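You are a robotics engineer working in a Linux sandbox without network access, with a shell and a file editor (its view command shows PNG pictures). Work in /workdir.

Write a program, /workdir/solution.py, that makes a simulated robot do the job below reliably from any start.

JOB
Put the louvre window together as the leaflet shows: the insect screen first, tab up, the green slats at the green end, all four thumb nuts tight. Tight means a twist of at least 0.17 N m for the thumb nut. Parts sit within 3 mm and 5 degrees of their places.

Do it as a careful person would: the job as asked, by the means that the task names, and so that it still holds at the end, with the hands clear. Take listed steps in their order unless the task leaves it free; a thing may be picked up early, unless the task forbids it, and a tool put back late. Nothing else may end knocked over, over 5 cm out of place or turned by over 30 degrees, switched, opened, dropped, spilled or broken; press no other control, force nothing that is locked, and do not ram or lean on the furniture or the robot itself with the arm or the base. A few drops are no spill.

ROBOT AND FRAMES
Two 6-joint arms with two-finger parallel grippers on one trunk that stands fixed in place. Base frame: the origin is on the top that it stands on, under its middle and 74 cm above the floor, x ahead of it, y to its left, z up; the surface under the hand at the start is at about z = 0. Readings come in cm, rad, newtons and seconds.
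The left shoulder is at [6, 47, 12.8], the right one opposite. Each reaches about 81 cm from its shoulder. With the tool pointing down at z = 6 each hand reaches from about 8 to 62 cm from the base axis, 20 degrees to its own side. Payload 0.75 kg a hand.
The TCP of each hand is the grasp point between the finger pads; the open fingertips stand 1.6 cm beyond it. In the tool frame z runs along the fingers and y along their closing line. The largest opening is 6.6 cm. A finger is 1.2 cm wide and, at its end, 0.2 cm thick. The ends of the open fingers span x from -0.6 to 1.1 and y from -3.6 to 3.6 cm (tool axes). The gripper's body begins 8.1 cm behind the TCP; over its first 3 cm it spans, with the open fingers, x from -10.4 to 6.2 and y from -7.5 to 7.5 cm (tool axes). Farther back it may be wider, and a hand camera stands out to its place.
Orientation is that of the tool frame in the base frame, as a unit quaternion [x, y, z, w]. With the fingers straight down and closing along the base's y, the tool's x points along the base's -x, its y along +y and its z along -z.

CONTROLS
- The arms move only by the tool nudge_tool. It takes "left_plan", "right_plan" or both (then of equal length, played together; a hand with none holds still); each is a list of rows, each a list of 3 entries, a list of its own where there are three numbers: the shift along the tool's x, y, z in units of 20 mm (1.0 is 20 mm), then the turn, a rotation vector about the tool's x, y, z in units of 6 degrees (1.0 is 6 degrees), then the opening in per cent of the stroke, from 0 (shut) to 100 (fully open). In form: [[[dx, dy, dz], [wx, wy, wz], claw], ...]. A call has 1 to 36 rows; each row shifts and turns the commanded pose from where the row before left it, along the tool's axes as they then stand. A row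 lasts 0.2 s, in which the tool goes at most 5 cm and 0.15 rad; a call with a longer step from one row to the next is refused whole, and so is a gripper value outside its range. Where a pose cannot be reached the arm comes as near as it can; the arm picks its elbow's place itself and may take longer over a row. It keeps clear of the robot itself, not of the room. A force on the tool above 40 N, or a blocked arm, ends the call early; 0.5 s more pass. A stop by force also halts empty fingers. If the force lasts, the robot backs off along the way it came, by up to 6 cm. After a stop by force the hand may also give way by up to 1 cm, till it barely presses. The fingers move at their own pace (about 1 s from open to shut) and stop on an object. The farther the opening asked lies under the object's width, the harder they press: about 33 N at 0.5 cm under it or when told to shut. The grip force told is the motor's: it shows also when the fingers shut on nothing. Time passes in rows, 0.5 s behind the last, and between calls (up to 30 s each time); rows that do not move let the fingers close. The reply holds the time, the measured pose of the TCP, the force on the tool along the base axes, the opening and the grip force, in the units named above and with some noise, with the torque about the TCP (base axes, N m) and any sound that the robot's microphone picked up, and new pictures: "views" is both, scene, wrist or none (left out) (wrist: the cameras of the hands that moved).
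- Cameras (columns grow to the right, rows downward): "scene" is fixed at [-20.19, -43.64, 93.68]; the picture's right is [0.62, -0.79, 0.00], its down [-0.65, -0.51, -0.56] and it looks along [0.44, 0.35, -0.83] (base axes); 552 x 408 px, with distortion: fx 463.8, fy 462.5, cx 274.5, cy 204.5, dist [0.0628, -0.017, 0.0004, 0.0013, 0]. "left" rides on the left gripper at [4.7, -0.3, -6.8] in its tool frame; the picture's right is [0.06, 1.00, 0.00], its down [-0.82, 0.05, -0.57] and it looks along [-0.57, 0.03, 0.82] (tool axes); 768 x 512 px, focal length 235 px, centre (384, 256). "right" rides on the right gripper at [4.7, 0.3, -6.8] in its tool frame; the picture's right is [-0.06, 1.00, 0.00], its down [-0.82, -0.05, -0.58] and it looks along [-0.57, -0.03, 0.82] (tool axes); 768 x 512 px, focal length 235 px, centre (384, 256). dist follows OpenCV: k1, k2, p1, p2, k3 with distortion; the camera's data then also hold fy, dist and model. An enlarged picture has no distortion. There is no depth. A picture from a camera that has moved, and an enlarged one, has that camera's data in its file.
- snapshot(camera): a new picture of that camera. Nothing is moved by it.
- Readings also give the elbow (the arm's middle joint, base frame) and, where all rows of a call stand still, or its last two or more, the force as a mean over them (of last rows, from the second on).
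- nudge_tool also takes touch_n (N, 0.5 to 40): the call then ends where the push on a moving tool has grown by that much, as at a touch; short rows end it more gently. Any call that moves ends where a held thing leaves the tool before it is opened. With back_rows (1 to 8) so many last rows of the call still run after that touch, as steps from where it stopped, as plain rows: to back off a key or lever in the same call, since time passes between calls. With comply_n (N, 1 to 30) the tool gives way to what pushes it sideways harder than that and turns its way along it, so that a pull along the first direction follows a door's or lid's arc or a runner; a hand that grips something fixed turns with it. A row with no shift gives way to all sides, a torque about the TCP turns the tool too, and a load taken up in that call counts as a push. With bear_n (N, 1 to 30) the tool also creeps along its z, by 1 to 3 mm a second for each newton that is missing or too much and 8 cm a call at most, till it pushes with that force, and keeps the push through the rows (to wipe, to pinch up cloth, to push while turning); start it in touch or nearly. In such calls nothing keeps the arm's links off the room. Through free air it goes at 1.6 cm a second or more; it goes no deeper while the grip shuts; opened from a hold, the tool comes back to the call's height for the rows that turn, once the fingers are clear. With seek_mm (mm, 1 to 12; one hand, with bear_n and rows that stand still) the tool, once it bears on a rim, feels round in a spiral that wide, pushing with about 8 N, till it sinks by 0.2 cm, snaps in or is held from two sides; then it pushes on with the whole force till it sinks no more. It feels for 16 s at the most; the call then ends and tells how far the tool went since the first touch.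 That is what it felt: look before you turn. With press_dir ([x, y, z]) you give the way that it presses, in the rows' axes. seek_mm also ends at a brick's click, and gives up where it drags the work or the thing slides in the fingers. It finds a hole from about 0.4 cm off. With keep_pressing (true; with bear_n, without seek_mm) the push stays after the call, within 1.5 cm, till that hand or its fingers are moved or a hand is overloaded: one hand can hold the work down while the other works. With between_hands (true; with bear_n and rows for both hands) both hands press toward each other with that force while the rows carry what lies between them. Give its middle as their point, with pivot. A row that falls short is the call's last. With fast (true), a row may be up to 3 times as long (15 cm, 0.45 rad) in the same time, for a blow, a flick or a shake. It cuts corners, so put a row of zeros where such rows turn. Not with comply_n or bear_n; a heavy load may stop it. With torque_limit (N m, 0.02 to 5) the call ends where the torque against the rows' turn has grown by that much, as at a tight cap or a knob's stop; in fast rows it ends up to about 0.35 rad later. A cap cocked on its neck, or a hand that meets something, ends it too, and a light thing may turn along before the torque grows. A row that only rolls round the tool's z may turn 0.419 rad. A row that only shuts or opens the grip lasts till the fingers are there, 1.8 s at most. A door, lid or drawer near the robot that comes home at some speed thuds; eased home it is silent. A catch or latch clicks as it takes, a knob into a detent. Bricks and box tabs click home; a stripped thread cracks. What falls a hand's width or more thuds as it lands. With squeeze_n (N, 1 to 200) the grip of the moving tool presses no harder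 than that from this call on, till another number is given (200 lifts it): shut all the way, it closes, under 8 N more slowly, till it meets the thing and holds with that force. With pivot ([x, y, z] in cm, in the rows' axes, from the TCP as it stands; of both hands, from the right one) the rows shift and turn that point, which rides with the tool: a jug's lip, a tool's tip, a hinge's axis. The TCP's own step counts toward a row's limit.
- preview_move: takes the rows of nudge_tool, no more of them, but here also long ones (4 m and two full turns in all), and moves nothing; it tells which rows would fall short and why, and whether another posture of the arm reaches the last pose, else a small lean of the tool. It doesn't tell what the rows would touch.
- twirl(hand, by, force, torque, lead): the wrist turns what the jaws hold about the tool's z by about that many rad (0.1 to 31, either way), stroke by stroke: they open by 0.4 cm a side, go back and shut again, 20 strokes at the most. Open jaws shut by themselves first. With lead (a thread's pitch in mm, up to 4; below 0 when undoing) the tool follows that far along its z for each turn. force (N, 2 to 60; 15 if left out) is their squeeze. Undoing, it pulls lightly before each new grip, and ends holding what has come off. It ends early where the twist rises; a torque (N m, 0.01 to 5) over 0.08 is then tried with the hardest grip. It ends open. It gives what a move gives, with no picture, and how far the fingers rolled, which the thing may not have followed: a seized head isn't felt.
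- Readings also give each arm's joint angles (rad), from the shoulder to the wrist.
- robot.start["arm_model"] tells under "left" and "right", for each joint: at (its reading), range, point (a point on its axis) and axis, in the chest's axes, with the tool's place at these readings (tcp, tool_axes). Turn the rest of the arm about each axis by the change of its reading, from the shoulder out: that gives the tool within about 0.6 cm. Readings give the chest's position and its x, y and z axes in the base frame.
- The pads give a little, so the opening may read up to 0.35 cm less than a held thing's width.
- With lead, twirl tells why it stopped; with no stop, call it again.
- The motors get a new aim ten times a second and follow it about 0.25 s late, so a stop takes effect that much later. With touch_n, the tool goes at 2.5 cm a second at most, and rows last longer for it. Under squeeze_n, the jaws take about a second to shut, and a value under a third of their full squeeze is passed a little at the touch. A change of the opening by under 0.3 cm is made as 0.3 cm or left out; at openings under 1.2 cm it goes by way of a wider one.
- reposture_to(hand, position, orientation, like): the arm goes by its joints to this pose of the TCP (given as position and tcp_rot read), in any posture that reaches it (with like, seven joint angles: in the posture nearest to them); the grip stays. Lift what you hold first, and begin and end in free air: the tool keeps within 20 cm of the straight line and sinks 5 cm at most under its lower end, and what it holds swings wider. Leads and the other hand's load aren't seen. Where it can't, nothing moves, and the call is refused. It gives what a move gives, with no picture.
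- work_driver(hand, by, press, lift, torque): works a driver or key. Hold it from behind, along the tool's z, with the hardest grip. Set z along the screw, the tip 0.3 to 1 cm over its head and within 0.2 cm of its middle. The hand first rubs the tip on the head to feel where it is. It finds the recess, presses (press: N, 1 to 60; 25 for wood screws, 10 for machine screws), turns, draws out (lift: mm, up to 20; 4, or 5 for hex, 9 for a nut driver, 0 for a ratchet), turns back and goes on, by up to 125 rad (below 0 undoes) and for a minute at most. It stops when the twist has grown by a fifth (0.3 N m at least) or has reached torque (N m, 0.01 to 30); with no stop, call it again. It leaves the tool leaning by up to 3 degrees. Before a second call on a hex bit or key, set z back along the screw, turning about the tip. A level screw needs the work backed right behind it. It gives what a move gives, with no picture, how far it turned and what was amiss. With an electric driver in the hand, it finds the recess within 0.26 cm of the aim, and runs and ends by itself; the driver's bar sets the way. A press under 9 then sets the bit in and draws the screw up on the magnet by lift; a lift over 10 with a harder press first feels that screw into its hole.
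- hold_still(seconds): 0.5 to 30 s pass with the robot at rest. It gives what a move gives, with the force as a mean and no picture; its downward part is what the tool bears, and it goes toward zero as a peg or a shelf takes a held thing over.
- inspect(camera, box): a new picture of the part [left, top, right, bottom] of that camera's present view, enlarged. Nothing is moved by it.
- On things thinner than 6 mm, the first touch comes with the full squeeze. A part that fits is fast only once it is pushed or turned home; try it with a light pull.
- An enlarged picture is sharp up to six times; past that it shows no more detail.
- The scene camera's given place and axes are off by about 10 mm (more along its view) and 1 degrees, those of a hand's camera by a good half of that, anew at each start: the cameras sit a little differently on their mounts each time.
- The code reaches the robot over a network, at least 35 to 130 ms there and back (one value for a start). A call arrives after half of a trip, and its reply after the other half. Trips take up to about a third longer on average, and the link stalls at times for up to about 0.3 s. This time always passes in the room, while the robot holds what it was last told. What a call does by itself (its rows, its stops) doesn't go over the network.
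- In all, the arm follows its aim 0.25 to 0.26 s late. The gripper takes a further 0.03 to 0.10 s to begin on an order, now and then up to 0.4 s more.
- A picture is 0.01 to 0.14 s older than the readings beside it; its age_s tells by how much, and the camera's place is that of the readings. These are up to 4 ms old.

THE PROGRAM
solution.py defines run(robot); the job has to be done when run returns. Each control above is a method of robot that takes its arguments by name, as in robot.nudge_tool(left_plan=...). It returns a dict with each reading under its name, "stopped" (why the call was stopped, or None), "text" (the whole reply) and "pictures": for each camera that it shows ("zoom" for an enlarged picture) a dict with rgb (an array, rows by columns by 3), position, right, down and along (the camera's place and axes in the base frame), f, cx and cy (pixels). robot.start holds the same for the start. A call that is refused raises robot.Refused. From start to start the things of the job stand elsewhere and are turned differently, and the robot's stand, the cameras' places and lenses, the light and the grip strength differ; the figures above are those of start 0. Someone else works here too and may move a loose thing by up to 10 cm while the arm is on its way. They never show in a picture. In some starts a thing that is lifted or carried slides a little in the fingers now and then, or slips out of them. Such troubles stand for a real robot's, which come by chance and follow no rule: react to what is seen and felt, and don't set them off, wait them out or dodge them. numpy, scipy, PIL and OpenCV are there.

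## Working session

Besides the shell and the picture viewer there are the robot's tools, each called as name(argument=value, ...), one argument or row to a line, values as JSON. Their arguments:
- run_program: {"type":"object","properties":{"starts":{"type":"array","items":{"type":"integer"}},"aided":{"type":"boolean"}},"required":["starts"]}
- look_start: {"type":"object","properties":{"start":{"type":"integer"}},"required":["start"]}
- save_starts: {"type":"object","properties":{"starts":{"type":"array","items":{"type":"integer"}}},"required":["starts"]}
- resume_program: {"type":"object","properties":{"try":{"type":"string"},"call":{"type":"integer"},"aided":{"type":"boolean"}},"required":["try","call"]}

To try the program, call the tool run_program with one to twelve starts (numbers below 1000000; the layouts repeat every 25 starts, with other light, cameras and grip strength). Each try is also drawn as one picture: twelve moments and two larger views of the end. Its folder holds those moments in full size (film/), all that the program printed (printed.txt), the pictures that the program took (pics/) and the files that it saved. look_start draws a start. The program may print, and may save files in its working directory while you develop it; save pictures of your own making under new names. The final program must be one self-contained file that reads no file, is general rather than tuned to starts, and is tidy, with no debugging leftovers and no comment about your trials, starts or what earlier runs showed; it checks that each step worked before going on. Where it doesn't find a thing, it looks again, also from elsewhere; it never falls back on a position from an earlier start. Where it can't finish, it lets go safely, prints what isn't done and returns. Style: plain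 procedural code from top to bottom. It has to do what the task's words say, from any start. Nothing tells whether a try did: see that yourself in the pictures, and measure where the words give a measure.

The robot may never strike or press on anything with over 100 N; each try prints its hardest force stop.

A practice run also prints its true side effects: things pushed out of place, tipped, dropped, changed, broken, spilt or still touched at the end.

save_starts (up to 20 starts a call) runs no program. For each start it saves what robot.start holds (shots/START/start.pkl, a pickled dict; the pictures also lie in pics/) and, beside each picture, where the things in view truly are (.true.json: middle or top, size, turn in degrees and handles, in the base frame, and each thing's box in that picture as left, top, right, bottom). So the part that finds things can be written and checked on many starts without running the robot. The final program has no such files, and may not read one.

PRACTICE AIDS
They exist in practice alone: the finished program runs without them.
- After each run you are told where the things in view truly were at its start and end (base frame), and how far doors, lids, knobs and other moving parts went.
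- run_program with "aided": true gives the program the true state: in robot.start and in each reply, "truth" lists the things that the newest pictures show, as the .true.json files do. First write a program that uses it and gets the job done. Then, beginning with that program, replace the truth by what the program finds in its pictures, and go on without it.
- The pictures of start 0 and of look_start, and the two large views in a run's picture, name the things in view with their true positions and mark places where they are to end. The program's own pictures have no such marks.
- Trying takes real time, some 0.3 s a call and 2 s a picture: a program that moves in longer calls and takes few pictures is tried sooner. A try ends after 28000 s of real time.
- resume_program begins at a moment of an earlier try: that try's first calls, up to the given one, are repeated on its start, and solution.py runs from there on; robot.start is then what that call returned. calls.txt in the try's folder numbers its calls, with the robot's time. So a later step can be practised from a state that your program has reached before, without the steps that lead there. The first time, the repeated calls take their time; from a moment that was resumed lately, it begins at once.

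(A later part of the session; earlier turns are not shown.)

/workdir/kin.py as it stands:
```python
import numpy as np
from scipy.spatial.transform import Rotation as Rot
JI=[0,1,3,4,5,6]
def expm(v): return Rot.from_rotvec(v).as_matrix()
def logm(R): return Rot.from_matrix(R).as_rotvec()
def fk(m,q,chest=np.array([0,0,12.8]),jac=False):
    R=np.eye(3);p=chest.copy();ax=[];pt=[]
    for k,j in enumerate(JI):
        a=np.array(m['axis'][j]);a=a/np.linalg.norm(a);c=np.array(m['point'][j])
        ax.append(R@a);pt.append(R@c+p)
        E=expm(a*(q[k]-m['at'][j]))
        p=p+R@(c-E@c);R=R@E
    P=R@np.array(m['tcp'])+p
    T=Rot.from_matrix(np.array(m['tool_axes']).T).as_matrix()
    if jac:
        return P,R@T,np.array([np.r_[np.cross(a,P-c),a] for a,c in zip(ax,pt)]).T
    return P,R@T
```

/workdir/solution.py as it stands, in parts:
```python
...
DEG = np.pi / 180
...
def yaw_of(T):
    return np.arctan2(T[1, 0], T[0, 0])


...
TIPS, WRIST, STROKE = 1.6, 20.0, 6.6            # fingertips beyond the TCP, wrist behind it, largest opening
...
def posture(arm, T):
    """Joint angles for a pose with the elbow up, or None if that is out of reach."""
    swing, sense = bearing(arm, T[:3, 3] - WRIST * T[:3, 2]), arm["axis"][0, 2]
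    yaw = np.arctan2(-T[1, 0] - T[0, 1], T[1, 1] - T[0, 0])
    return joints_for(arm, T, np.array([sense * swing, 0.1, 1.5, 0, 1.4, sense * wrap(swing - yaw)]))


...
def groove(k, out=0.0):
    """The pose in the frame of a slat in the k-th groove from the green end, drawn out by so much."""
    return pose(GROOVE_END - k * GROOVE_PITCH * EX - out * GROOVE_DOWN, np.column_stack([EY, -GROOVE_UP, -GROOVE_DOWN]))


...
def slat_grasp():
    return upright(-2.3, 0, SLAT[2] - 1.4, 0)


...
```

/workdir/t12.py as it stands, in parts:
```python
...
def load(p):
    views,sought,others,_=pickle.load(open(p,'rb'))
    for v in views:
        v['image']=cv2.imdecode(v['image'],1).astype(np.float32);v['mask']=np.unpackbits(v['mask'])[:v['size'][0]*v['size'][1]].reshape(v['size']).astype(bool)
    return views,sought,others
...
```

```bash
cd /workdir && cat src/f_handling.py src/e_seeing.py
```

```text
# ---------------------------------------------------------------- finding and handling parts

LEAST_SHARE = {"frame": 0.47, "screen": 0.55, "rack": 0.55, "slat": 0.55, "strip": 0.7, "nut": 0.55, "wheel": 0.65}
REPEATS = {"frame": GROOVE_PITCH * EX, "rack": SLOT_PITCH * EY, "strip": 2 * EX}      # shifts that look much alike


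def build_in(frame, part):
    """Makes a part one with the frame: its edges take the place of those that it covers."""
    frame["parts"].append(part)
    if part["kind"] in ("slat", "strip"):
        rows, (low, high) = frame["shape"]["edges"], part["shape"]["boxes"][0]
        local = apply(inv(part["place"]), rows[:, :3])
        clear = ((local < low - 0.12) | (local > high + 0.12)).any(1)
        own = placed(part["shape"], part["place"])["edges"][::2]
        frame["shape"] = dict(frame["shape"], edges=np.vstack([rows[clear], own]))


def sightings(view, thing, others, radius):
    """All level things of this kind round its last place, nearest first: (pose, pose as this hand meets it, match)."""
    kind, reach = thing["kind"], int(np.clip(1.3 * view["f"] / gap(view["T"], thing["T"])[0], 10, 28))
    yaws = [0.0] if kind == "nut" else yaw_of(thing["T"]) + np.arange(-90, 90, 4) * DEG
    guesses = search(view, thing, radius, yaws, 5) if radius else []
    fits = [best_fit(view, thing, [guess], others, reach=reach) for guess in [thing["T"], *guesses]]
    if radius and kind in REPEATS:
        best = max(fits, key=lambda item: merit(item[0]))[1]
        fits += [best_fit(view, thing, [best @ pose(k * REPEATS[kind])], others) for k in (-2, -1, 1, 2)]
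    least = max(20, 0.55 * len(visible_edges(view, thing, [thing, *others])[0]))
    size, found = np.abs(thing["shape"]["edges"][:, :2]).max(0), []
    if radius < 20 or thing["kind"] != "nut": dev_log("spot", thing["kind"], least, [(result[0], result[1], T[:2, 3], yaw_of(T) / DEG) for result, T, _ in sorted(fits, key=lambda item: -merit(item[0]))[:3]]) #DEV
    for (share, count), T, camera in sorted(fits, key=lambda item: -merit(item[0])):
        apart = all((np.abs(inv(other) @ T)[:2, 3] > 1.8 * size).any() for other, _, _ in found)
        free = kind == "frame" or not radius or not inside(T[:3, 3] + EZ * 0.7, others)
        if share > LEAST_SHARE[kind] - (0 if radius else 0.12) and count > least and apart and free:
            found.append((T, view["T"] @ inv(camera) @ T, share))
    if radius < 20 or thing["kind"] != "nut" or (found and thing["T"][2, 3] < 1): dev_draw([view], [dict(thing, T=seen) for _, seen, _ in found], others) #DEV
    return sorted(found, key=lambda item: gap(item[0], thing["T"])[0])


def spot(view, thing, others, radius):
    """Places a thing by this view: at the nearest of its good matches within the radius."""
    found = sightings(view, thing, others, radius)
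    good = [item for item in found if item[2] > max(share for _, _, share in found) - 0.2]
    if good:
        thing["T"], thing["seen"], _ = good[0]
    return bool(good)


def watch(arm, target, yaw, dip, distance):
    """Takes an empty hand to where its camera has the target in full view."""
    arm["opening"] = 100.0
    travel(arm, in_reach(arm, viewpoint(target, yaw, dip, distance)), 18)


def find(arm, thing, yaw, others=()):
    """Looks for a thing from above where it is expected, and then from other places round about."""
    centre = thing["T"][:3, 3]
    for shift, swing in (((0, 0, 0), 0), ((0, 0, 0), 40), ((-6, 8, 0), 0), ((-6, -8, 0), 25), ((7, 0, 0), 0)):
        watch(arm, centre + shift, yaw + arm["side"] * swing * DEG, 68 * DEG, 30)
        view = look(arm)[0]
        if spot(view, thing, others, 22):
            return view
    raise RuntimeError(f"the {thing['kind']} was not found")


def right_way_up(T, height):
    """The pose of a part that is the same both ways up, with its z pointing upward."""
    return T if T[2, 2] > 0 else T @ pose(EZ * height, turn(EX * np.pi))


def fit_freely(views, thing, guess, others):
    """Fits a thing that may lie any way to these views; gives the result and its pose."""
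    eyes, trial = [dict(view) for view in views], dict(thing, T=guess)
    for reach, play in ((12, 1.0), (6, 0.5)):
        freedoms = [freedom([trial], trial["T"], 0.7 * play, np.array([10, 4, 3]) * DEG * play)]
        freedoms += [freedom([eye], eye["tool"], 0.1 * play, 0.2 * DEG * play) for eye in eyes]
        result = fit(eyes, [trial], freedoms, others, reach)[0]
    face = apply(trial["T"], [(x, y, 0.2) for x in range(-7, 8) for y in (-2, -1, 0, 1, 2)])
    square = [eye for eye in eyes if abs(unit(eye["T"][:3, 3] - trial["T"][:3, 3]) @ trial["T"][:3, 2]) > 0.3]
    wood = thing["kind"] == "slat" and any(tint(eye, face) @ (1, 0, -1) > 0.28 for eye in square)
    dev_log("  locate", result, trial["T"][:3, 3], rotvec(trial["T"][:3, :3]) / DEG, "wood" * wood) #DEV
    return (0.0, 0) if wood or result[1] < 50 else result, trial["T"]


def locate(arm, thing, others, guesses=()):
    """Finds how a part lies, level or not, that may have fallen between where it was taken and where it was last."""
    first, last = thing.get("taken from", thing["T"])[:3, 3], thing["T"][:3, 3]
    thickness = thing["shape"]["boxes"][0, 1, 2]
    for place in (last, first, (first + last) / 2 + EX * 6, (first + last) / 2 - EX * 6):
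        centre, views = np.append(place[:2], 2.0), []
        for swing in (-35, 35):
            watch(arm, centre, bearing(arm, centre) + swing * DEG, 62 * DEG, 30)
            views += look(arm)
        near = [T for T in (*guesses, *search_fallen(views, thing, others, centre, 12)) if gap(T, pose(centre))[0] < 20]
        fits = [((0.0, 0), thing["T"])] + [fit_freely(views, thing, T, others) for T in near]
        result, T = max(fits, key=lambda item: merit(item[0]))
        dev_draw(views, [dict(thing, T=T)], others, "loc") #DEV
        if result[0] > max(LEAST_SHARE[thing["kind"]], 0.66):
            T = right_way_up(T, thickness)
            thing["T"] = flat(*apply(T, EZ * thickness)[:2], yaw_of(T)) if T[2, 3] < 0.3 and T[2, 2] > 0.9 else T
            dev_log("NOTE located", thing["kind"], result, T[:3, 3], rotvec(T[:3, :3]) / DEG) #DEV
            return
    raise RuntimeError(f"the {thing['kind']} was not found")


def stray(A, B, points):
    """How far these points lie apart in the two poses, at most, along each axis of the second."""
    return np.abs(apply(inv(B) @ A, points) - points).max(0)


def settle(arm, goal, onward, points, tolerance, tries):
    """Brings the tool to rest with these points of it near their goal. As the joints stick, each try backs every
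    joint off a little and lets it come in the way that it will go on."""
    q, behind = joints_for(arm, goal), joints_for(arm, shifted(goal, -onward))
    if q is None or behind is None:
        raise RuntimeError(f"the {arm['name']} hand cannot reach {goal[:3, 3].round(1)}")
    behind = behind + 0.008 * np.sign(behind - q)
    approach = [true_pose(arm, q + (behind - q) * share) for share in (1, 0.65, 0.35, 0.15, 0.05, 0)]
    for k in range(tries):
        follow(arm, straight(arm["tool"], approach[0]) + approach, rest=2)
        dev_log("  settle", stray(arm["tool"], goal, points), (arm["q"] - q) * 1000) #DEV
        if (stray(arm["tool"], goal, points) < np.array(tolerance) * (1 + 0.1 * k)).all():
            break
    relax(arm)


def shut_on(arm, thickness, squeeze=200):
    """Shuts the fingers; tells whether they hold something of this thickness."""
    set_grip(arm, 0, squeeze_n=squeeze)
    dev_log("  width", arm["width"]) #DEV
    return max(thickness - 0.35, 0.4 * thickness) < arm["width"] < thickness + 0.15


def take(arm, thing, grasp, opening, thickness, others=(), radius=4, by_edges=False):
    """Grips a thing at a pose given in its own axes, checking on the way that it still lies there, and gives its
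    pose in the tool's axes. By its edges it is taken gently, with the fingertips past them or on what it lies on."""
    tips = np.array([(0, side * opening / 2, TIPS) for side in (1, -1)])
    for _ in range(4):
        before, arm["opening"] = thing["T"], opening / STROKE * 100
        travel(arm, thing["T"] @ grasp @ pose(-EZ * 5))
        if not spot(look(arm)[0], thing, others, radius) or gap(before, thing["T"])[0] > 3:
            raise RuntimeError(f"the {thing['kind']} is no longer where it was")
        if gap(before, thing["T"])[0] > 1.5:
            continue
        settle(arm, thing["seen"] @ grasp, (thing["seen"] @ grasp)[:3, 2], tips, (0.1, 0.15, 0.12), 4)
        before = thing["T"]
        there = spot(look(arm)[0], thing, others, 0) and gap(before, thing["T"])[0] < 0.4
        if there and gap(arm["tool"], thing["seen"] @ grasp)[0] < 0.7:
            dev_log("gripped", thing["kind"], (inv(thing["seen"] @ grasp) @ arm["tool"])[:3, 3]) #DEV
            for width in (opening, thickness + 0.2) if by_edges and grasp[2, 3] > TIPS else ():
                set_grip(arm, width)
                send(arm, still_rows(arm, 8), bear_n=4)
                dev_log("  pressed", (inv(thing["seen"] @ grasp) @ arm["tool"])[:3, 3], DEV["reply"][arm["name"] + "_ft_force"]) #DEV
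            if shut_on(arm, thickness, 15 if by_edges else 200):
                grip = inv(arm["tool"]) @ thing["seen"]
                return shifted(grip, EY * (inv(grasp) - grip)[1, 3])
            set_grip(arm, opening)
        dev_log("NOTE take again", thing["kind"], there, gap(arm["tool"], thing["seen"] @ grasp)) #DEV
        back_off(arm, 5)
    raise RuntimeError(f"the {thing['kind']} could not be gripped")


def back_off(arm, distance):
    move(arm, in_reach(arm, arm["tool"] @ pose(-EZ * distance)), step=1, free=False)


def hold(arm, part, grip):
    arm.update({"held": part, "grip": grip, "held width": arm["width"]})


def lift(arm, part, grip):
    hold(arm, part, grip)
    part["taken from"] = arm["tool"] @ grip
    move(arm, shifted(arm["tool"], EZ * 2.5), step=0.6, free=False)


def set_down(arm, T, opening):
    """Lowers the held part till it rests at this pose, and lets go."""
    goal = T @ inv(arm["grip"])
    settle(arm, shifted(goal, EZ * 0.4), -EZ, arm["grip"][None, :3, 3], (0.2, 0.2, 0.3), 3)
    move(arm, shifted(goal, -EZ * 0.15), step=0.3, free=False)
    let_go(arm, opening)


def put_back(arm):
    """Lowers the held part to where it was taken from, feeling to both sides for a slot on the way."""
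    goal = arm["held"]["taken from"] @ inv(arm["grip"])
    settle(arm, shifted(goal, EZ * 1.6), -EZ, arm["grip"][None, :3, 3], (0.1, 0.07, 0.3), 4)
    feeling = ((1.1, 0), (1, 0.4), (0.9, -0.4), (0.7, 0), (0, 0))
    move(arm, *[shifted(goal, EZ * z + goal[:3, 1] * aside) for z, aside in feeling], step=0.2, free=False)
    dev_log("put back", (arm["tool"] - goal)[:3, 3], DEV["reply"][arm["name"] + "_ft_force"]) #DEV
    let_go(arm, min(arm["width"] + 1.5, STROKE))
    back_off(arm, 6)


def hand_over(giver, taker, grasp, thickness):
    """The other hand takes the held part in the air, at a pose given in the part's own axes."""
    part, taker["opening"] = giver["held"], 55.0
    goal = part["T"] @ grasp
    travel(taker, goal @ pose(-EZ * 7))
    settle(taker, goal, goal[:3, 2], np.zeros((1, 3)), (0.2, 0.15, 0.2), 3)
    if not shut_on(taker, thickness):
        raise RuntimeError(f"the {part['kind']} could not be handed over")
    grip = inv(taker["tool"]) @ part["T"]
    let_go(giver, min(giver["width"] + 2, STROKE))
    hold(taker, part, shifted(grip, EY * (inv(grasp) - grip)[1, 3]))
    back_off(giver, 7)


def relate(frame, part, arm, watcher):
    """Looks from both hands how the part lies in the frame, and how in the fingers if it is held."""
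    views, about, best = look(arm, watcher), arm["tool"] if arm["held"] else part["T"], None
    for slip, swing in ((1, 0), (3, 0), (2, 10), (2, -10)):
        local, eyes = dict(frame, T=frame["seen"]), [dict(view) for view in views]
        trial = dict(part, T=about @ pose(R=turn(EY * swing * DEG)) @ inv(about) @ part["T"])
        for reach, play, loose in ((10 + 5 * slip, 1.0, slip), (5, 0.5, 0.5)):
            freedoms = [
                freedom([local], local["T"], np.array([0.3, 0.3, 0.15]) * play, np.array([0.4, 0.4, 1]) * DEG * play),
                freedom([trial], about, np.array([0.3, 0.1, 0.3]) * loose, np.array([1, 3, 1]) * DEG * loose),
                freedom(eyes[1:], eyes[1]["tool"], 0.3 * play, 0.6 * DEG * play)]
            results = fit(eyes, [local, trial], freedoms, (), reach)
        rel = inv(local["T"]) @ trial["T"] #DEV
        if slip < 2: dev_draw(eyes, [local, trial]) #DEV
        dev_log("relate", part["kind"], results, "off place", (inv(part["place"]) @ rel)[:3, 3], rotvec((inv(part["place"]) @ rel)[:3, :3]) / DEG, "grip", (inv(arm["tool"]) @ trial["T"])[:3, 3], rotvec((inv(trial["T"]) @ part["T"])[:3, :3]) / DEG, "frame", local["T"][:3, 3], rotvec(local["T"][:3, :3]) / DEG) #DEV
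        if results[0][0] > 0.42 and results[1][0] > (best[0] + 0.03 if best else 0.44):
            best = (results[1][0], local["T"], trial["T"])
        if best and best[0] > max(LEAST_SHARE[part["kind"]], 0.6) + 0.1:
            break
    if not best:
        raise RuntimeError(f"the {part['kind']} is not where it should be")
    _, frame["seen"], part["T"] = best
    if arm["held"]:
        slid = inv(arm["grip"]) @ inv(arm["tool"]) @ part["T"] #DEV
        if gap(arm["grip"], inv(arm["tool"]) @ part["T"])[0] > 0.6 or (part["kind"] != "nut" and gap(arm["grip"], inv(arm["tool"]) @ part["T"])[1] > 5 * DEG): dev_log("NOTE slid", part["kind"], slid[:3, 3], rotvec(slid[:3, :3]) / DEG) #DEV
        arm["grip"] = inv(arm["tool"]) @ part["T"]
    return inv(frame["seen"]) @ part["T"]


def tool_for(arm, frame, place):
    """The tool pose that puts the held part at this place in the frame."""
    return frame["seen"] @ place @ inv(arm["grip"])


def bring(arm, frame, place):
    """Carries the held part to hang at a place over the frame."""
    frame["seen"] = frame["T"]
    low = min(apply(arm["held"]["T"], arm["held"]["shape"]["edges"][:, :3])[:, 2]) - arm["tool"][2, 3]
    travel(arm, in_reach(arm, tool_for(arm, frame, place)), STUD_TOP + 2.5 - low)


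def enter(arm, frame, watcher, flush, across, corners, aside=(0.3, -0.35, -0.25), bias=(0, 0, 0), guided=False):
    """Works the held part into an opening that it barely fits, from the place where it is flush with the rim:
    one end dips in, is drawn against its wall, and then the other end follows."""
    def stage(near, far, shift):
        tilt = np.cross(EZ, across) * (far - near) / np.ptp(corners @ across)
        return tool_for(arm, frame, flush @ pose(shift - EZ * (near + far) / 2, turn(tilt)))

    onward, part = -(frame["seen"] @ flush)[:3, 2], arm["held"]
    for change in (0, 0, 0.1, -0.1, 0.15, -0.15):
        first, second, third = np.outer(aside, across) + bias + change * np.cross(EZ, across)
        if guided:
            move(arm, stage(-0.6, -1.5, first), step=0.5, free=False)
        else:
            settle(arm, stage(-0.6, -1.8, first), onward, apply(arm["grip"], corners), (0.15, 0.15, 0.35), 4)
        dipping = [stage(0.8, -0.5, first), stage(0.8, -0.5, second)]
        for deep, way_in in ((1.0, dipping), (1.6, [])):
            move(arm, *way_in, stage(deep, deep, third), step=0.5, free=False)
            depths = -apply(inv(flush) @ relate(frame, part, arm, watcher), corners)[:, 2]
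            dev_log("entered", part["kind"], depths, DEV["reply"][arm["name"] + "_ft_force"]) #DEV
            if depths.min() > 0.4:
                return
            if depths.min() < 0.15:
                break
        move(arm, shifted(arm["tool"], -1.8 * onward), step=0.5, free=False)
        relate(frame, part, arm, watcher)
    raise RuntimeError(f"the {part['kind']} does not go into the frame")


def let_go(arm, opening):
    relax(arm)
    arm["held"] = None
    set_grip(arm, opening)


def in_place(frame, part, place, corners):
    """Counts the part as built in if this pose in the frame is its place."""
    dev_log("left", part["kind"], stray(place, part["place"], corners)) #DEV
    if (stray(place, part["place"], corners) < (0.8, 0.8, 0.35)).all():
        if part["kind"] == "strip":
            part["place"] = flat(*place[:2, 3], yaw_of(place), FRAME_H)
        build_in(frame, part)
        return True
    return False


def leave(arm, frame, watcher, corners, opening):
    """Takes the held part the rest of the way to its place, lets go and checks that it lies there."""
    part = arm["held"]
    for push in (0, 0.2, 0.4):
        move(arm, tool_for(arm, frame, part["place"] @ pose(-EZ * push)), step=0.7, free=False)
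        let_go(arm, opening)
        move(arm, shifted(arm["tool"], 6 * (frame["seen"] @ part["place"])[:3, 2]), step=1)
        if in_place(frame, part, relate(frame, part, arm, watcher), corners):
            return
        move(arm, part["T"] @ inv(arm["grip"]), step=1)
        if not shut_on(arm, arm["held width"] + 0.15):
            break
        hold(arm, part, inv(arm["tool"]) @ part["T"])
    raise RuntimeError(f"the {part['kind']} does not go home")


# ---------------------------------------------------------------- looking with the hand cameras

def picture_view(picture, boost):
    """A picture with its camera; its grain is smoothed and its edges are steepened by the boost."""
    R = Rotation.from_matrix(np.array([picture["right"], picture["down"], picture["along"]]).T).as_matrix()
    image = cv2.GaussianBlur(np.asarray(picture["rgb"], np.float32), (0, 0), 0.6)
    image = np.maximum(image + np.float32(boost) * (image - cv2.GaussianBlur(image, (0, 0), 1.2)), 0)
    return {"T": pose(picture["position"], R), "f": picture["f"], "image": image,
            "centre": np.array([picture["cx"], picture["cy"]]) - 0.5, "mask": np.zeros(image.shape[:2], bool)}


def sharpness(view):
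    """How much steeper the strongest edges are in this view than in a blurred copy of it."""
    grey = view["image"].mean(2)
    fine, coarse = [np.hypot(cv2.Sobel(image, -1, 1, 0), cv2.Sobel(image, -1, 0, 1))
                    for image in (grey, cv2.GaussianBlur(grey, (0, 0), 2.0))]
    strong = coarse > np.percentile(coarse, 98)
    return np.median(cv2.dilate(fine, np.ones((3, 3)))[strong] / coarse[strong])


def look(*arms):
    """One view from each of these hands, with the pixels that the robot hides masked."""
    reply = arms[0]["robot"].nudge_tool(**{arm["name"] + "_plan": still_rows(arm, 1) for arm in arms}, views="wrist")
    note_reply(arms[0], reply)
    views = []
    for arm in arms:
        view, other = picture_view(reply["pictures"][arm["name"]], arm["boost"]), arm["other"]
        view.update(T=arm["tool"] @ arm["mount"], tool=arm["tool"], q=arm["q"], width=arm["width"])
        body = apply(other["tool"], [(x, y, z) for x, y in oblong(7.5, 5.5, -1.5) for z in (-8.1, -20)])
        view["mask"] = (cover(view, finger_pieces(arm["tool"], arm["width"]), 5)
                        | cover(view, finger_pieces(other["tool"], other["width"]) + [body], 3))
        views.append(view)
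    return views


def find_mount(arm, views):
    """Places the camera on its hand by the outline of the fingers in these pictures."""
    fingers, best = {"T": np.eye(4), "shape": finger_shape(views[0]["width"])}, (0.0, arm["mount"])
    for depth in (0, -1, 1):
        T = arm["mount"] @ pose(EZ * depth)
        trial = [dict(view, T=T, mask=np.zeros_like(view["mask"])) for view in views]
        fit(trial, [fingers], [freedom(trial, T, 0.6, 0)], reach=50)
        share = fit(trial, [fingers], [freedom(trial, trial[0]["T"], 0.2, 0.5 * DEG)], reach=8)[0][0]
        best = max(best, (share, trial[0]["T"]), key=lambda item: item[0])
    dev_log("mount", arm["name"], best[0], best[1][:3, 3]) #DEV
    arm["mount"] = best[1]


def viewpoint(target, yaw, dip, distance):
    """The tool pose from which the camera sees the target just below the fingertips."""
    T = upright(0, 0, 0, yaw, np.pi / 2 - dip - 20 * DEG)
    sight = turn(EZ * yaw) @ (np.cos(dip), 0, -np.sin(dip))
    return shifted(T, target - distance * sight - apply(T, (4.7, 0, -6.8)))


def level_freedom(things, shift, spin):
    return freedom(things, things[0]["T"], (shift, shift, 0), (0, 0, spin))


def merit(result):
    """One figure for a fit: matched edge samples, less the share that any pose would match."""
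    return (result[0] - 0.45) * result[1] ** 0.75


def best_fit(view, thing, guesses, others=(), play=(0.15, 0.3 * DEG), reach=12):
    """Tries the thing at each guess; gives the best result, with the poses of the thing and of the camera."""
    best = ((0.0, 0), thing["T"], view["T"])
    for guess in guesses:
        eye, trial = dict(view), dict(thing, T=guess)
        spin = {"nut": 0, "wheel": 8}.get(thing["kind"], 3) * DEG
        freedoms = [level_freedom([trial], 0.6, spin), freedom([eye], view["tool"], *play)]
        result = fit([eye], [trial], freedoms, others, reach)[0]
        if result[1] and (not best[0][1] or merit(result) > merit(best[0])):
            best = (result, trial["T"], eye["T"])
    return best


def frame_in_view(view, frame, known, play):
    """The fit of the frame in one view, tried end for end and a groove's pitch to either side."""
    reach = 24 if play[0] > 0.3 else 12
    best = best_fit(view, frame, [frame["T"]] if known else [], (), play, reach)
    if best[0][0] < 0.62:
        guesses = search(view, frame, 22, np.arange(-90, 90, 4) * DEG, 4)
        best = best_fit(view, frame, guesses + [T @ flat(0, 0, np.pi) for T in guesses], (), play, reach)
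    turns = [best[1] @ flat(k * GROOVE_PITCH, 0, end) for k in (0, 1, -1) for end in (0, np.pi)]
    return best_fit(dict(view, T=best[2]), frame, turns, (), play, 6)


def fit_errors(arms, sightings, frame):
    """Solves for the arms' joint offsets, the tilt of their cameras and the frame's place, from sightings of
    the frame: (arm, joint angles, camera pose relative to the frame)."""
    def mount(arm, tilt):
        return pose(EZ * TIPS, turn(tilt)) @ pose(-EZ * TIPS) @ arm["mount"]

    def misses(x):
        out = [x[:24] / np.tile([2 * DEG] * 6 + [0.1] * 3 + [0.4 * DEG] * 3, 2)]
        for arm, q, camera in sightings:
            own = x[:12] if arm is arms[0] else x[12:24]
            seen = flat(*x[24:]) @ camera @ inv(mount(arm, own[9:]))
            out.append(twist(true_pose(arm, q, own[:9]), seen) / ([0.1] * 3 + [0.25 * DEG] * 3))
        return np.concatenate(out)

    x = np.concatenate([np.zeros(24), frame["T"][:2, 3], [yaw_of(frame["T"])]])
    x = least_squares(misses, x, loss="soft_l1", f_scale=2, x_scale="jac").x
    frame["T"] = flat(*x[24:])
    for arm, own in zip(arms, (x[:12], x[12:24])):
        arm["errors"], arm["tilted mount"] = own[:9], mount(arm, own[9:])
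        arm["tool"] = true_pose(arm, arm["q"])


def park(arm):
    rest = upright(24, 36 * arm["side"], 22, 0)
    if gap(arm["tool"], rest)[0] > 2:
        travel(arm, rest, 20)


def calibrate(arms, frame):
    """Finds the frame, and from views of it in several postures learns how each arm errs."""
    sightings = []
    for arm in arms[::-1]:
        park(arm["other"])
        inward, seen, views = -arm["side"], 0, []
        for yaw, dip, distance in ((0, 70, 31), (90, 60, 30), (45, 45, 38), (90, 40, 42), (0, 55, 27), (125, 60, 30),
                                   (60, 70, 34), (20, 50, 36)):
            if seen == 6:
                break
            goal = viewpoint(frame["T"][:3, 3] + EZ * 5, inward * yaw * DEG, dip * DEG, distance)
            travel(arm, in_reach(arm, goal), 18)
            view = look(arm)[0]
            views.append(view)
            play = (0.2, 0.8 * DEG) if seen > 1 else (0.6, 2.5 * DEG)
            result, place, camera = frame_in_view(view, frame, bool(sightings), play)
            dev_log("frame seen", arm["name"], result, place[:2, 3], yaw_of(place) / DEG) #DEV
            dev_draw([dict(view, T=camera)], [dict(frame, T=place)]) #DEV
            if result[0] < 0.53 or result[1] < 200:
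                continue
            if not sightings:
                frame["T"] = place
            sightings.append((arm, view["q"], inv(place) @ camera))
            seen += 1
            fit_errors(arms, sightings, frame)
        if seen < 3:
            raise RuntimeError("the frame was not found")
        find_mount(arm, views[:4])
    fit_errors(arms, sightings, frame)
    dev_log("calibrated", [(arm["errors"][:6] / DEG, arm["errors"][6:]) for arm in arms], frame["T"][:2, 3], yaw_of(frame["T"]) / DEG) #DEV
    for arm in arms:
        arm["mount"] = arm["tilted mount"]


def wake(robot):
    """The two arms, with their cameras placed and judged for sharpness by the first pictures."""
    arms = [new_arm(robot, name) for name in ("left", "right")]
    for arm, other in zip(arms, arms[::-1]):
        picture = robot.start["pictures"][arm["name"]]
        arm["boost"] = np.clip(3 * (2.55 - sharpness(picture_view(picture, 0))), 0, 1.5)
        dev_log("boost", arm["boost"]) #DEV
        view = dict(picture_view(picture, arm["boost"]), width=arm["width"])
        arm["other"], arm["mount"] = other, inv(arm["tool"]) @ view["T"]
        find_mount(arm, [view])
    for arm in arms:
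        resync(arm)
    return arms
```

```bash
cd /workdir && sed -n 1,110p src/b_shapes.py; for s in 15 40 65 90 115 42 43 44 46 47 48 71; do echo "== $s"; grep -E "turned|NOTE|FAILED" runs/065_start$s/log.txt | cut -c1-170; done
```

```text
# ---------------------------------------------------------------- shapes of the parts

# An edge is sought as a step in one of these colour mixes; ANY takes a step of any colour.
ANY, BRIGHT, DARK, GREEN, GREY, BRASS = range(6)
MIXES = np.array([[0, 0, 0], [.1, .3, .6], [-.5, -.3, -.2], [-1.2, 1.2, 0], [-1, 0, 1.3], [1, .3, -1]])

FRAME_L, FRAME_W, FRAME_H = 13.3, 11.0, 7.2     # half length, half width, height; +x is the green end
BAR_IN, LINER_IN, LINER_FOOT = 8.8, 8.0, 2.3
RAIL_IN, RAIL_H, LEDGE_IN, LEDGE_H = 12.5, 4.45, 7.0, 0.5
STUD_X, STUD_Y, STUD_TOP = 10.0, 9.5, 8.8
GROOVE_PITCH, GROOVE_SLOPE, GROOVE_HALF = 3.9, 50 * DEG, 0.19
GROOVE_END = np.array([11.57, 0, 2.73])         # the bottom of the groove next to the green end
GROOVE_DOWN = np.array([np.cos(GROOVE_SLOPE), 0, -np.sin(GROOVE_SLOPE)])
GROOVE_UP = np.array([np.sin(GROOVE_SLOPE), 0, np.cos(GROOVE_SLOPE)])
MOUTH = (-4.25, -3.3)                           # its lips along the frame, from its bottom
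SLAT = (8.7, 0.15, 5.6)                         # half length, half thickness, height
LYING = pose((0, SLAT[2] / 2, SLAT[1]), turn(EX * 90 * DEG))     # a slat's pose in the axes of one that lies flat
BOARD_HALF, BOARD_H, SLOT_PITCH, SLOT_FOOT = (9.7, 12.2), 1.8, 4.2, 0.5
STRIP, STRIP_REST = (13.3, 1.55, 0.8), 1.2
SCREEN_L, SCREEN_W, SCREEN_H = 12.35, 7.85, 0.5
TAB_HALF, TAB_TOP = (0.3, 2.0), 1.9
NUT_R, NUT_H, NUT_RING, HUB_R, HUB_H = 1.22, 1.6, 0.62, 0.8, 0.45
SEAT = FRAME_H + STRIP[2]                       # the height of a nut's base when it is screwed down
PITCH, TIGHT = 0.1 / (2 * np.pi), 0.17          # the thread's cm a radian; N m


def line(a, b, faces, inside, mix, outline=False, step=0.5):
    """Sample rows of an edge: place, direction, two face normals, the side that the mix is high on."""
    a, b = np.array(a, float), np.array(b, float)
    count = max(1, round(np.linalg.norm(b - a) / step))
    places = a + np.outer((np.arange(count) + 0.5) / count, b - a)
    rest = np.concatenate([unit(b - a), faces[0], faces[-1], inside, [mix, outline]])
    return np.hstack([places, np.tile(rest, (count, 1))])


def prism(corners, low, high, mix, step=0.5):
    """The outline edges of an upright prism with corners in counter-clockwise order."""
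    corners = [np.array([x, y, 0.0]) for x, y in corners]
    rows = []
    for before, a, b in zip(np.roll(corners, 1, 0), corners, np.roll(corners, -1, 0)):
        out, last = unit(np.cross(b - a, EZ)), unit(np.cross(a - before, EZ))
        rows += [line(a + EZ * high, b + EZ * high, [out, EZ], -out - EZ, mix, True, step),
                 line(a + EZ * low, b + EZ * low, [out, -EZ], EZ - out, mix, True, step),
                 line(a + EZ * low, a + EZ * high, [out, last], -out - last, mix, True, step)]
    return rows


def oblong(half_x, half_y, x=0.0, y=0.0):
    return [(x + half_x, y + half_y), (x - half_x, y + half_y), (x - half_x, y - half_y), (x + half_x, y - half_y)]


def circle(radius, count, x=0.0, y=0.0):
    return [(x + radius * np.cos(a), y + radius * np.sin(a)) for a in np.arange(count) * 2 * np.pi / count]


def painted(corners, z, mix, sign=1, step=0.5):
    """The border of a level patch, with the mix high inside it (or outside, for sign -1)."""
    corners = [np.array([x, y, z]) for x, y in corners]
    return [line(a, b, [EZ], sign * np.cross(EZ, b - a), mix, False, step)
            for a, b in zip(corners, np.roll(corners, -1, 0))]


def shape(edges, boxes):
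    """Edges to look for, and boxes (low corner, high corner) that hide what is behind them."""
    return {"edges": np.vstack(edges), "boxes": np.sort(np.array(boxes, float), axis=1)}


def placed(form, T):
    """A shape as it stands at this pose; its boxes hold for quarter turns only."""
    edges = form["edges"].copy()
    edges[:, :15] = (edges[:, :15].reshape(-1, 3) @ T[:3, :3].T).reshape(-1, 15)
    edges[:, :3] += T[:3, 3]
    return shape([edges], apply(T, form["boxes"]))


def frame_shape():
    """The empty frame: two side bars with their grooved liners and studs, the ledges, and the two end rails."""
    L, W, H = FRAME_L, FRAME_W, FRAME_H
    edges, boxes = [], []
    for s in (1, -1):
        side, bar, liner = s * EY, s * BAR_IN, s * LINER_IN
        boxes += [[(-L, liner, 0), (L, s * W, H)], [(-L, s * LEDGE_IN, 0), (L, liner, LEDGE_H)],
                  [(s * RAIL_IN, -LINER_IN, 0), (s * L, LINER_IN, RAIL_H)]]
        edges += [line((-L, s * W, H), (L, s * W, H), [EZ, side], -side, ANY),
                  line((-L, bar, H), (L, bar, H), [EZ], side, BRIGHT),
                  line((-L, s * W, 0), (L, s * W, 0), [side], EZ, ANY, step=1.5),
                  line((-RAIL_IN, liner, LINER_FOOT), (RAIL_IN, liner, LINER_FOOT), [-side], EZ, DARK, step=1),
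                  line((-RAIL_IN, s * LEDGE_IN, LEDGE_H), (RAIL_IN, s * LEDGE_IN, LEDGE_H), [EZ], side, GREY, step=1)]
        for e in (1, -1):
            end = e * EX
            edges += [line((e * L, bar, H), (e * L, s * W, H), [EZ, end], -end, ANY, step=0.25),
                      line((e * L, liner, H), (e * L, bar, H), [EZ, end], -end, ANY, True, 0.25),
                      line((e * L, s * W, 0), (e * L, s * W, H), [side, end], -end - side, ANY, True),
                      line((e * L, liner, RAIL_H), (e * L, liner, H), [-side, end], side - end, ANY, True)]
            edges += prism(circle(0.29, 8, e * STUD_X, s * STUD_Y), H + 0.2, STUD_TOP - 0.1, ANY, 0.35)[2::3]
        lip = L
        for k in range(6):
            foot = GROOVE_END + (-k * GROOVE_PITCH, liner, 0)
            for w in (1, -1):
                wall = foot + w * GROOVE_HALF * GROOVE_UP
                edges.append(line(wall, wall - 5.2 * GROOVE_DOWN, [-side], -w * GROOVE_UP, DARK, step=0.7))
            x = foot[0] + MOUTH[1]
            edges += [line((x, liner, H), (x, bar, H), [EZ], EX, ANY, step=0.25),
                      line((x, liner, H), (lip, liner, H), [EZ, -side], side, ANY)]
            lip = foot[0] + MOUTH[0]
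    for e, mix in ((1, GREEN), (-1, GREY)):
        for x, face in ((e * L, e * EX), (e * RAIL_IN, -e * EX)):
            edges.append(line((x, -LINER_IN, RAIL_H), (x, LINER_IN, RAIL_H), [EZ, face], -face - EZ, mix, True))
== 15
  94  216.2 turned [24.93 -14.67] -89.37 goal [25.00 -13.89]
 115  263.2 NOTE retry the left hand cannot reach [ 22.7 -23.2   6.4]
 138  320.4 NOTE retry the left hand cannot reach [ 22.7 -23.2   6.4]
 161  377.7 NOTE retry the left hand cannot reach [ 22.7 -23.2   6.4]
 184  434.9 NOTE retry the left hand cannot reach [ 22.6 -23.3   6.3]
 208  494.7 NOTE retry the left hand cannot reach [ 22.6 -23.2   6.4]
 230  549.5 NOTE retry the left hand cannot reach [ 22.6 -23.2   6.4]
 230  549.5 FAILED the left hand cannot reach [ 22.6 -23.2   6.4]
== 40
  94  212.7 turned [24.95 -14.09] -85.64 goal [25.00 -13.93]
 310  641.6 NOTE pass at -7.20
 417  861.2 NOTE pass at -7.20
 519 1072.3 NOTE take again nut False (0.65 0.01)
 528 1086.7 NOTE pass at -7.20
 637 1310.5 NOTE pass at -7.20
== 65
  93  209.0 turned [25.03 -14.37] -87.98 goal [25.00 -13.87]
 114  255.3 NOTE retry the left hand cannot reach [ 22.9 -23.1   6.1]
 137  311.2 NOTE retry the left hand cannot reach [ 22.9 -23.2   6. ]
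 159  364.6 NOTE retry the left hand cannot reach [ 22.9 -23.2   6.1]
 381  804.0 NOTE pass at -7.20
 482 1009.7 NOTE pass at -7.20
 588 1225.7 NOTE pass at -7.20
 694 1443.0 NOTE pass at -7.20
== 90
  92  206.2 turned [25.04 -14.57] -90.18 goal [25.00 -13.87]
 113  253.2 NOTE retry the left hand cannot reach [ 22.7 -23.    6.4]
 136  310.7 NOTE retry the left hand cannot reach [ 22.6 -23.1   6.3]
 161  371.6 NOTE slid slat [0.33 -0.01 0.31] [0.13 -6.40 -0.26]
 169  386.6 NOTE retry the left hand cannot reach [ 22.8 -21.3   9.7]
 193  447.9 NOTE retry the left hand cannot reach [ 22.9 -21.3   8.4]
 216  505.6 NOTE retry the left hand cannot reach [ 22.8 -21.3   8.4]
 238  560.4 NOTE retry the left hand cannot reach [ 22.8 -21.3   8.3]
 238  560.4 FAILED the left hand cannot reach [ 22.8 -21.3   8.3]
== 115
  53  131.5 NOTE retry the screen is no longer where it was
  69  161.7 NOTE located screen (0.86 450) [29.92 -33.87 0.04] [-0.07 0.27 1.92]
 113  254.9 turned [24.92 -13.15] -77.92 goal [25.00 -13.88]
 113  254.9 NOTE retry the frame could not be turned
 136  296.9 turned [24.93 -12.36] -83.92 goal [25.00 -13.88]
 136  296.9 NOTE retry the frame could not be turned
 159  338.1 turned [24.93 -12.36] -83.96 goal [25.00 -13.88]
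 159  338.1 NOTE retry the frame could not be turned
 182  379.2 turned [24.94 -12.38] -84.16 goal [25.00 -13.88]
 182  379.2 NOTE retry the frame could not be turned
 205  420.4 turned [24.90 -12.38] -84.07 goal [25.00 -13.88]
 422  859.9 NOTE pass at -7.20
 518 1060.6 NOTE pass at -7.20
 617 1269.2 NOTE pass at -7.20
 743 1521.5 NOTE pass at -7.20
== 42
  95  222.3 turned [25.05 -4.87] -84.07 goal [25.00 -4.99]
 405  876.8 NOTE pass at -4
 512 1112.1 NOTE pass at -4
== 43
  95  219.3 turned [25.02 -5.73] -91.13 goal [25.00 -4.73]
 110  254.6 NOTE slid slat [-0.39 0.01 -1.30] [-0.02 4.09 0.05]
 183  403.5 NOTE slid slat [-0.39 0.02 -1.27] [0.22 3.73 0.18]
 401  852.9 NOTE retry the nut is no longer where it was
 425  895.1 NOTE pass at -4
 527 1113.1 NOTE pass at -4
== 44
  96  216.9 turned [25.05 -5.03] -90.18 goal [25.00 -4.16]
 399  846.2 NOTE pass at -4
 497 1049.3 NOTE pass at -4
 603 1273.2 NOTE lost nut [25.88 16.96 13.60] from [48.54 42.48 0.05]
 603 1273.2 NOTE retry the nut slipped out of the fingers
== 46
  92  211.0 turned [25.19 -9.35] -81.76 goal [25.00 -9.65]
  92  211.0 NOTE retry the frame could not be turned
 116  254.6 turned [25.26 -8.65] -86.90 goal [25.00 -9.65]
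 421  874.3 NOTE pass at -4
 525 1089.3 NOTE pass at -4
 636 1315.3 NOTE to the board [16.65 37.15] -8.00 0
== 47
  94  207.4 turned [25.72 -3.66] -99.17 goal [25.00 -4.05]
  94  207.4 NOTE retry the frame could not be turned
 118  252.0 turned [25.36 -5.00] -90.98 goal [25.00 -4.05]
 227  466.5 NOTE slid slat [-0.43 -0.01 -0.50] [-0.23 6.51 0.49]
 249  508.2 NOTE slid slat [-0.34 0.03 -0.49] [0.15 6.00 0.43]
 427  865.0 NOTE pass at -4
 551 1100.2 NOTE pass at -4
== 48
  93  205.8 turned [25.18 -3.84] -81.45 goal [25.00 -4.00]
  93  205.8 NOTE retry the frame could not be turned
 116  248.1 turned [25.01 -3.12] -86.48 goal [25.00 -4.00]
 222  461.5 NOTE lost slat [24.72 23.86 14.73] from [24.42 21.67 0.47]
 222  461.5 NOTE retry the slat slipped out of the fingers
 243  503.7 NOTE located slat (0.93 134) [24.48 21.76 3.99] [70.76 -70.01 -75.26]
 442  902.3 NOTE to the board [17.29 37.35] -8.00 0
 464  939.7 NOTE pass at -4
 569 1149.7 NOTE pass at -4
== 71
  94  220.9 turned [25.15 -10.09] -86.52 goal [25.00 -9.70]
 396  848.0 NOTE pass at -4
 497 1061.2 NOTE pass at -4
 604 1288.0 NOTE to the board [16.62 37.13] -8.00 0
 627 1330.4 NOTE pass at -4
```

```bash
cd /workdir && ls runs/065_start15 runs/065_start15/film shots | head -80; cat kin2.py | head -40; cat devkit.py
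```

```text
runs/065_start15:
calls.txt
film
film.png
log.txt
o
pics
printed.txt
replies.txt
solution.py
state_cal.pkl
state_screen.pkl
state_slat0.pkl

runs/065_start15/film:
00_0s.png
01_31s.png
02_66s.png
03_95s.png
04_128s.png
05_162s.png
06_205s.png
07_256s.png
08_324s.png
09_407s.png
10_504s.png
11_597s.png

shots:
0
1
10
11
12
13
14
16
2
20
24
3
4
5
6
7
8
9
import numpy as np
from scipy.spatial.transform import Rotation as Rot
JI=[0,1,3,4,5,6]
SH={'left':np.array([6,47,12.8]),'right':np.array([6,-47,12.8])}
def expm(v): return Rot.from_rotvec(v).as_matrix()
def logm(R): return Rot.from_matrix(R).as_rotvec()
def pose(r,h): return np.array(r[h+'_position']),Rot.from_quat(r[h+'_tcp_rot']).as_matrix()
from kin import fk
def ik(m,p,R,q):
    for i in range(30):
        P,Rm,J=fk(m,q,jac=True); d=np.linalg.solve(J,np.r_[p-P,logm(R@Rm.T)]);q=q+d/max(1,np.abs(d).max()/0.3)
        if np.abs(d).max()<1e-7: break
    return q
import pickle,time,os,json,sys
np.set_printoptions(precision=2,suppress=True,linewidth=250)
DEV=dict(n=0,time=0,calls=0,truth=None,pics=0)
def _fmt(x):
    if isinstance(x,(float,np.floating)): return f'{x:.2f}'
    if isinstance(x,np.ndarray): return '['+' '.join(_fmt(v) for v in x)+']'
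    if isinstance(x,(list,tuple)): return '('+' '.join(_fmt(v) for v in x)+')'
    return str(x)
def dev_log(*a):
    with open('log.txt','a') as f: f.write(f"{DEV['calls']:4d} {DEV['time']:6.1f} "+' '.join(_fmt(x) for x in a)+'\n')
def dev_reply(arm,reply):
    DEV['time']=reply.get('time',0);DEV['calls']+=1;DEV['reply']=reply
    if reply.get('truth'): DEV['truth']=reply['truth']
    with open('replies.txt','a') as f: f.write(f"--- {DEV['calls']} {arm['name']} "+' | '.join(l for l in reply['text'].split('\n') if not l.startswith((arm['other']['name']+'_',arm['other']['name']+' joints','chest')))+'\n')
def dev_draw(views,sought,others=(),tag=''):
    os.makedirs('o',exist_ok=True);ims=[]
    for view in views:
        im=(255*(view['image'].clip(0,255)/255)**0.75).astype(np.uint8)[:,:,::-1].copy()
        im[view['mask']]=im[view['mask']]//4*3+np.array([30,0,0],np.uint8)
        for t in sought:
            P,px,n,m=visible_edges(view,t,list(sought)+list(others))
            if not len(P): continue
            o,s=edge_candidates(view,px,n,m,3);mt=(s*np.exp(-.5*(o/0.8)**2)).max(1)
            for p,k in zip(px,mt): cv2.circle(im,tuple((p*16).astype(int)),12,(0,255,0) if k>.4 else (0,0,255),-1,cv2.LINE_AA,4)
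        ims.append(im[::-1,::-1])
    DEV['n']+=1
    name=f"o/{DEV['calls']:04d}_{DEV['n']%10}{tag}"
    cv2.imwrite(name+'.jpg',np.hstack(ims),[1,92])
    slim=lambda ts:[{k:v for k,v in t.items() if k in('kind','T','place','mix')} for t in ts]
    pickle.dump(([dict(v,image=cv2.imencode('.png',v['image'].round().clip(0,255).astype(np.uint8))[1],mask=np.packbits(v['mask']),size=v['mask'].shape) for v in views],slim(sought),slim(others),DEV['truth']),open(name+'.pkl','wb'))
def dev_save(name,cell):
    arms=cell['arms'];robot=arms[0]['robot']
    for a in arms: a['robot']=None
    pickle.dump((cell,DEV['calls']),open(f'state_{name}.pkl','wb'))
    for a in arms: a['robot']=robot
    dev_log('SAVED',name)
def dev_load(path,robot):
    cell,DEV['calls']=pickle.load(open(path,'rb'))
    for a in cell['arms']: a['robot']=robot
    return cell
def dev_truth(*names):
    for t in DEV['truth'] or []:
        if any(n in t['name'] for n in names): dev_log('   TRUE',t['name'],t['centre'],t['yaw'],t['tilt'],t['foot_top_z'])

def dev_summary():
    L=open('log.txt').read().split('\n')
    n=lambda w:sum(w in l for l in L)
    print('twists',[l.split()[4] for l in L if 'nut done' in l],'entered',n('entered'),'gripped',n('gripped'),'started',n('started'),'|',' ; '.join(l[:100] for l in L if ('STOP' in l and 'torque grew' not in l) or 'FAILED' in l or 'NOTE' in l))

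def dev_slat_truth(near,name='slat'):
    ts=[t for t in DEV['truth'] if t['name'].endswith(name)]
    t=min(ts,key=lambda t:np.hypot(*(np.array(t['centre'][:2])-near[:2]))-10*(t['tilt']>8))
    return t['centre'],t['yaw'],t['tilt'],t['foot_top_z']
```

View /workdir/runs/065_start15/film.png

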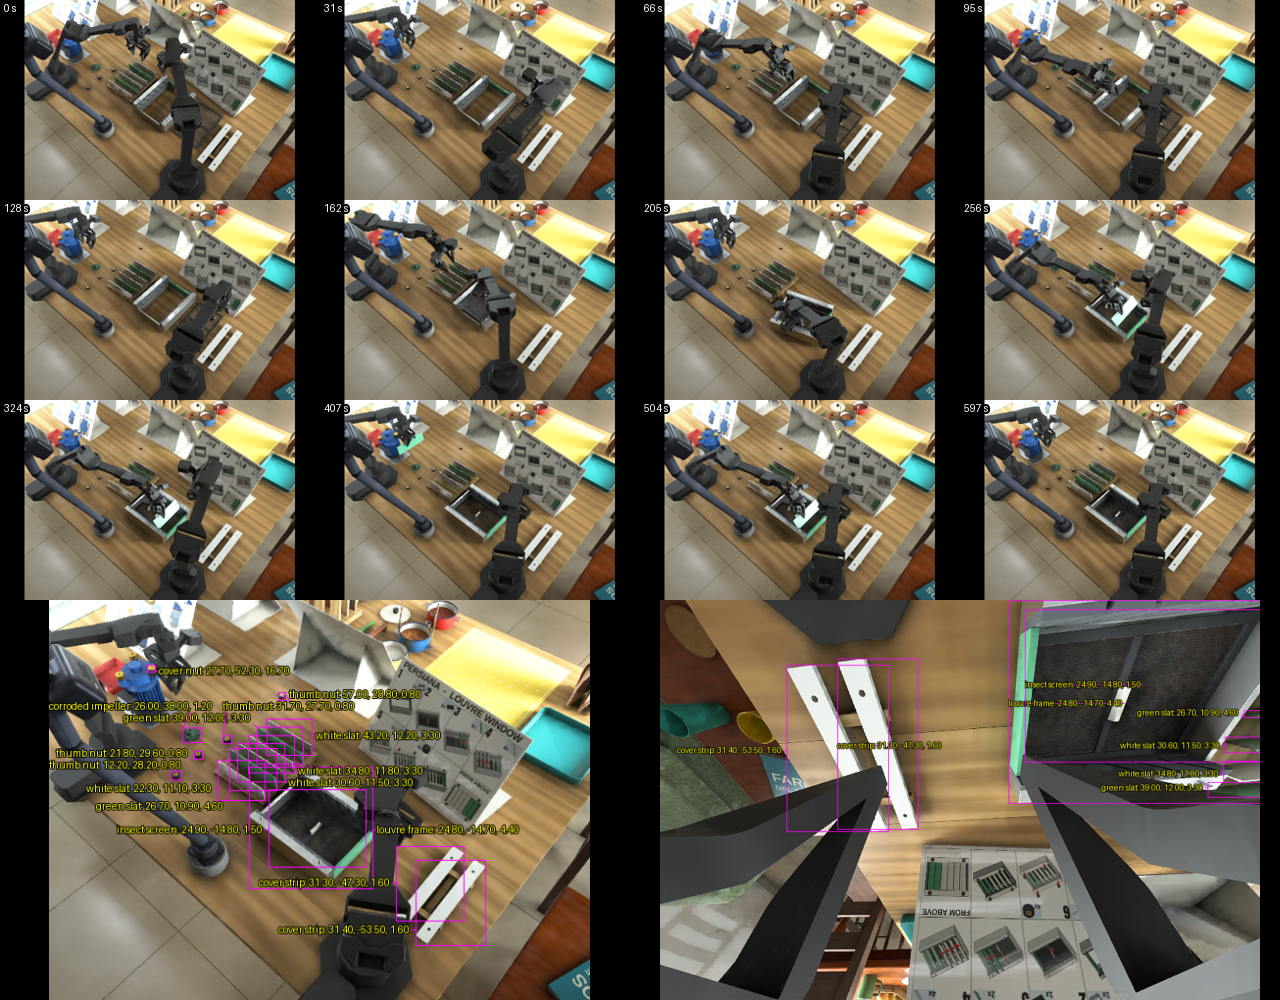

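```bash
cd /workdir && cat > t16.py <<'EOF'
import pickle,numpy as np
exec(open('solution.py').read())
np.set_printoptions(precision=3,suppress=True)
for run in ('065_start15','065_start90','065_start65','065_start115','065_start40'):
    cell,_=pickle.load(open(f'runs/{run}/state_slat0.pkl','rb'))
    left=cell['arms'][0];fr=cell['frame']['T'];rack=cell['rack']['T']
    print(run,'frame',fr[:2,3],yaw_of(fr)/DEG,'rack',rack[:2,3],yaw_of(rack)/DEG,'err',left['errors'][:6]/DEG)
    if run.endswith('15'): print(left['range'].T)
    left['range'][2,0]=-1
    for out in (3,2,1,0,-0.4):
        T=fr@groove(0,out)@slat_grasp()
        q=posture(left,T)
        print(out,T[:3,3],q,np.linalg.norm(T[:3,3]-WRIST*T[:3,2]-left['shoulder']))
EOF
python3 t16.py
```

```text
065_start15 frame [ 24.931 -14.665] -89.36564566710136 rack [32.926 11.549] -86.94278572401578 err [ 0.139  0.07  -0.067 -0.182 -0.365 -2.586]
[[-3.054 -1.815  0.45  -3.054 -1.833 -3.054]
 [ 3.054  1.222  3.107  3.054  2.199  3.054]]
3 [ 22.708 -21.632   8.246] [1.28  0.982 0.62  0.236 0.88  1.249] 59.17097918046895
2 [ 22.715 -22.275   7.479] [1.283 1.038 0.537 0.228 0.906 1.261] 59.64614029196549
1 [ 22.722 -22.918   6.713] [1.286 1.109 0.423 0.219 0.948 1.277] 60.134177688583776
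0 [ 22.729 -23.56    5.947] None 60.634780455077966
-0.4 [ 22.732 -23.817   5.641] None 60.838470646925714
065_start90 frame [ 25.036 -14.569] -90.17615002997037 rack [32.87  11.582] -86.84565955554038 err [ 0.178  0.134 -0.237 -0.097 -0.187 -2.531]
3 [ 22.715 -21.504   8.246] [1.276 0.976 0.635 0.25  0.875 1.224] 59.094874466875446
2 [ 22.713 -22.146   7.479] [1.279 1.029 0.555 0.242 0.899 1.236] 59.56651149980555
1 [ 22.711 -22.789   6.713] [1.282 1.097 0.449 0.233 0.937 1.251] 60.051098210250615
0 [ 22.709 -23.432   5.947] None 60.5483236783469
-0.4 [ 22.708 -23.689   5.641] None 60.7506834682388
065_start65 frame [ 25.028 -14.372] -87.98285777155476 rack [32.914 11.612] -86.71316477436854 err [ 0.192  0.182 -0.264 -0.115 -0.229 -2.446]
3 [ 22.973 -21.391   8.246] [1.278 0.963 0.657 0.219 0.857 1.272] 58.93480652459922
2 [ 22.996 -22.033   7.479] [1.281 1.015 0.581 0.213 0.879 1.283] 59.41293265473735
1 [ 23.019 -22.676   6.713] [1.284 1.078 0.483 0.205 0.914 1.295] 59.90393737627576
0 [ 23.041 -23.318   5.947] [1.286 1.176 0.314 0.193 0.983 1.316] 60.40750665045845
-0.4 [ 23.05  -23.575   5.641] None 60.612382549632116
065_start115 frame [ 24.902 -12.382] -84.07499957563172 rack [32.849 11.573] -86.88320146688397 err [ 0.16   0.098 -0.149 -0.141 -0.243 -2.625]
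[[-3.054 -1.815  0.45  -3.054 -1.833 -3.054]
 [ 3.054  1.222  3.107  3.054  2.199  3.054]]
3 [ 23.331 -19.524   8.246] [1.278 0.85  0.875 0.182 0.74  1.339] 57.07764222018407
2 [ 23.397 -20.163   7.479] [1.281 0.89  0.825 0.178 0.75  1.345] 57.560189507800374
1 [ 23.464 -20.803   6.713] [1.283 0.933 0.769 0.174 0.763 1.351] 58.055952243783295
0 [ 23.53  -21.442   5.947] [1.285 0.978 0.706 0.169 0.779 1.358] 58.564594813684145
-0.4 [ 23.556 -21.698   5.641] [1.285 0.998 0.678 0.167 0.787 1.361] 58.77158357228791
065_start40 frame [ 24.946 -14.095] -85.63512936532184 rack [32.922 11.518] -86.87683344120131 err [ 0.162  0.101 -0.144 -0.176 -0.273 -2.474]
3 [ 23.181 -21.192   8.246] [1.284 0.946 0.691 0.186 0.831 1.328] 58.680729446731206
2 [ 23.23  -21.833   7.479] [1.286 0.996 0.62  0.18  0.852 1.336] 59.164763501389835
1 [ 23.279 -22.474   6.713] [1.288 1.053 0.533 0.174 0.881 1.346] 59.66163316529572
0 [ 23.328 -23.115   5.947] [1.29  1.129 0.408 0.166 0.928 1.359] 60.171020464383325
-0.4 [ 23.347 -23.371   5.641] [1.291 1.175 0.327 0.161 0.963 1.367] 60.37820961601301
```

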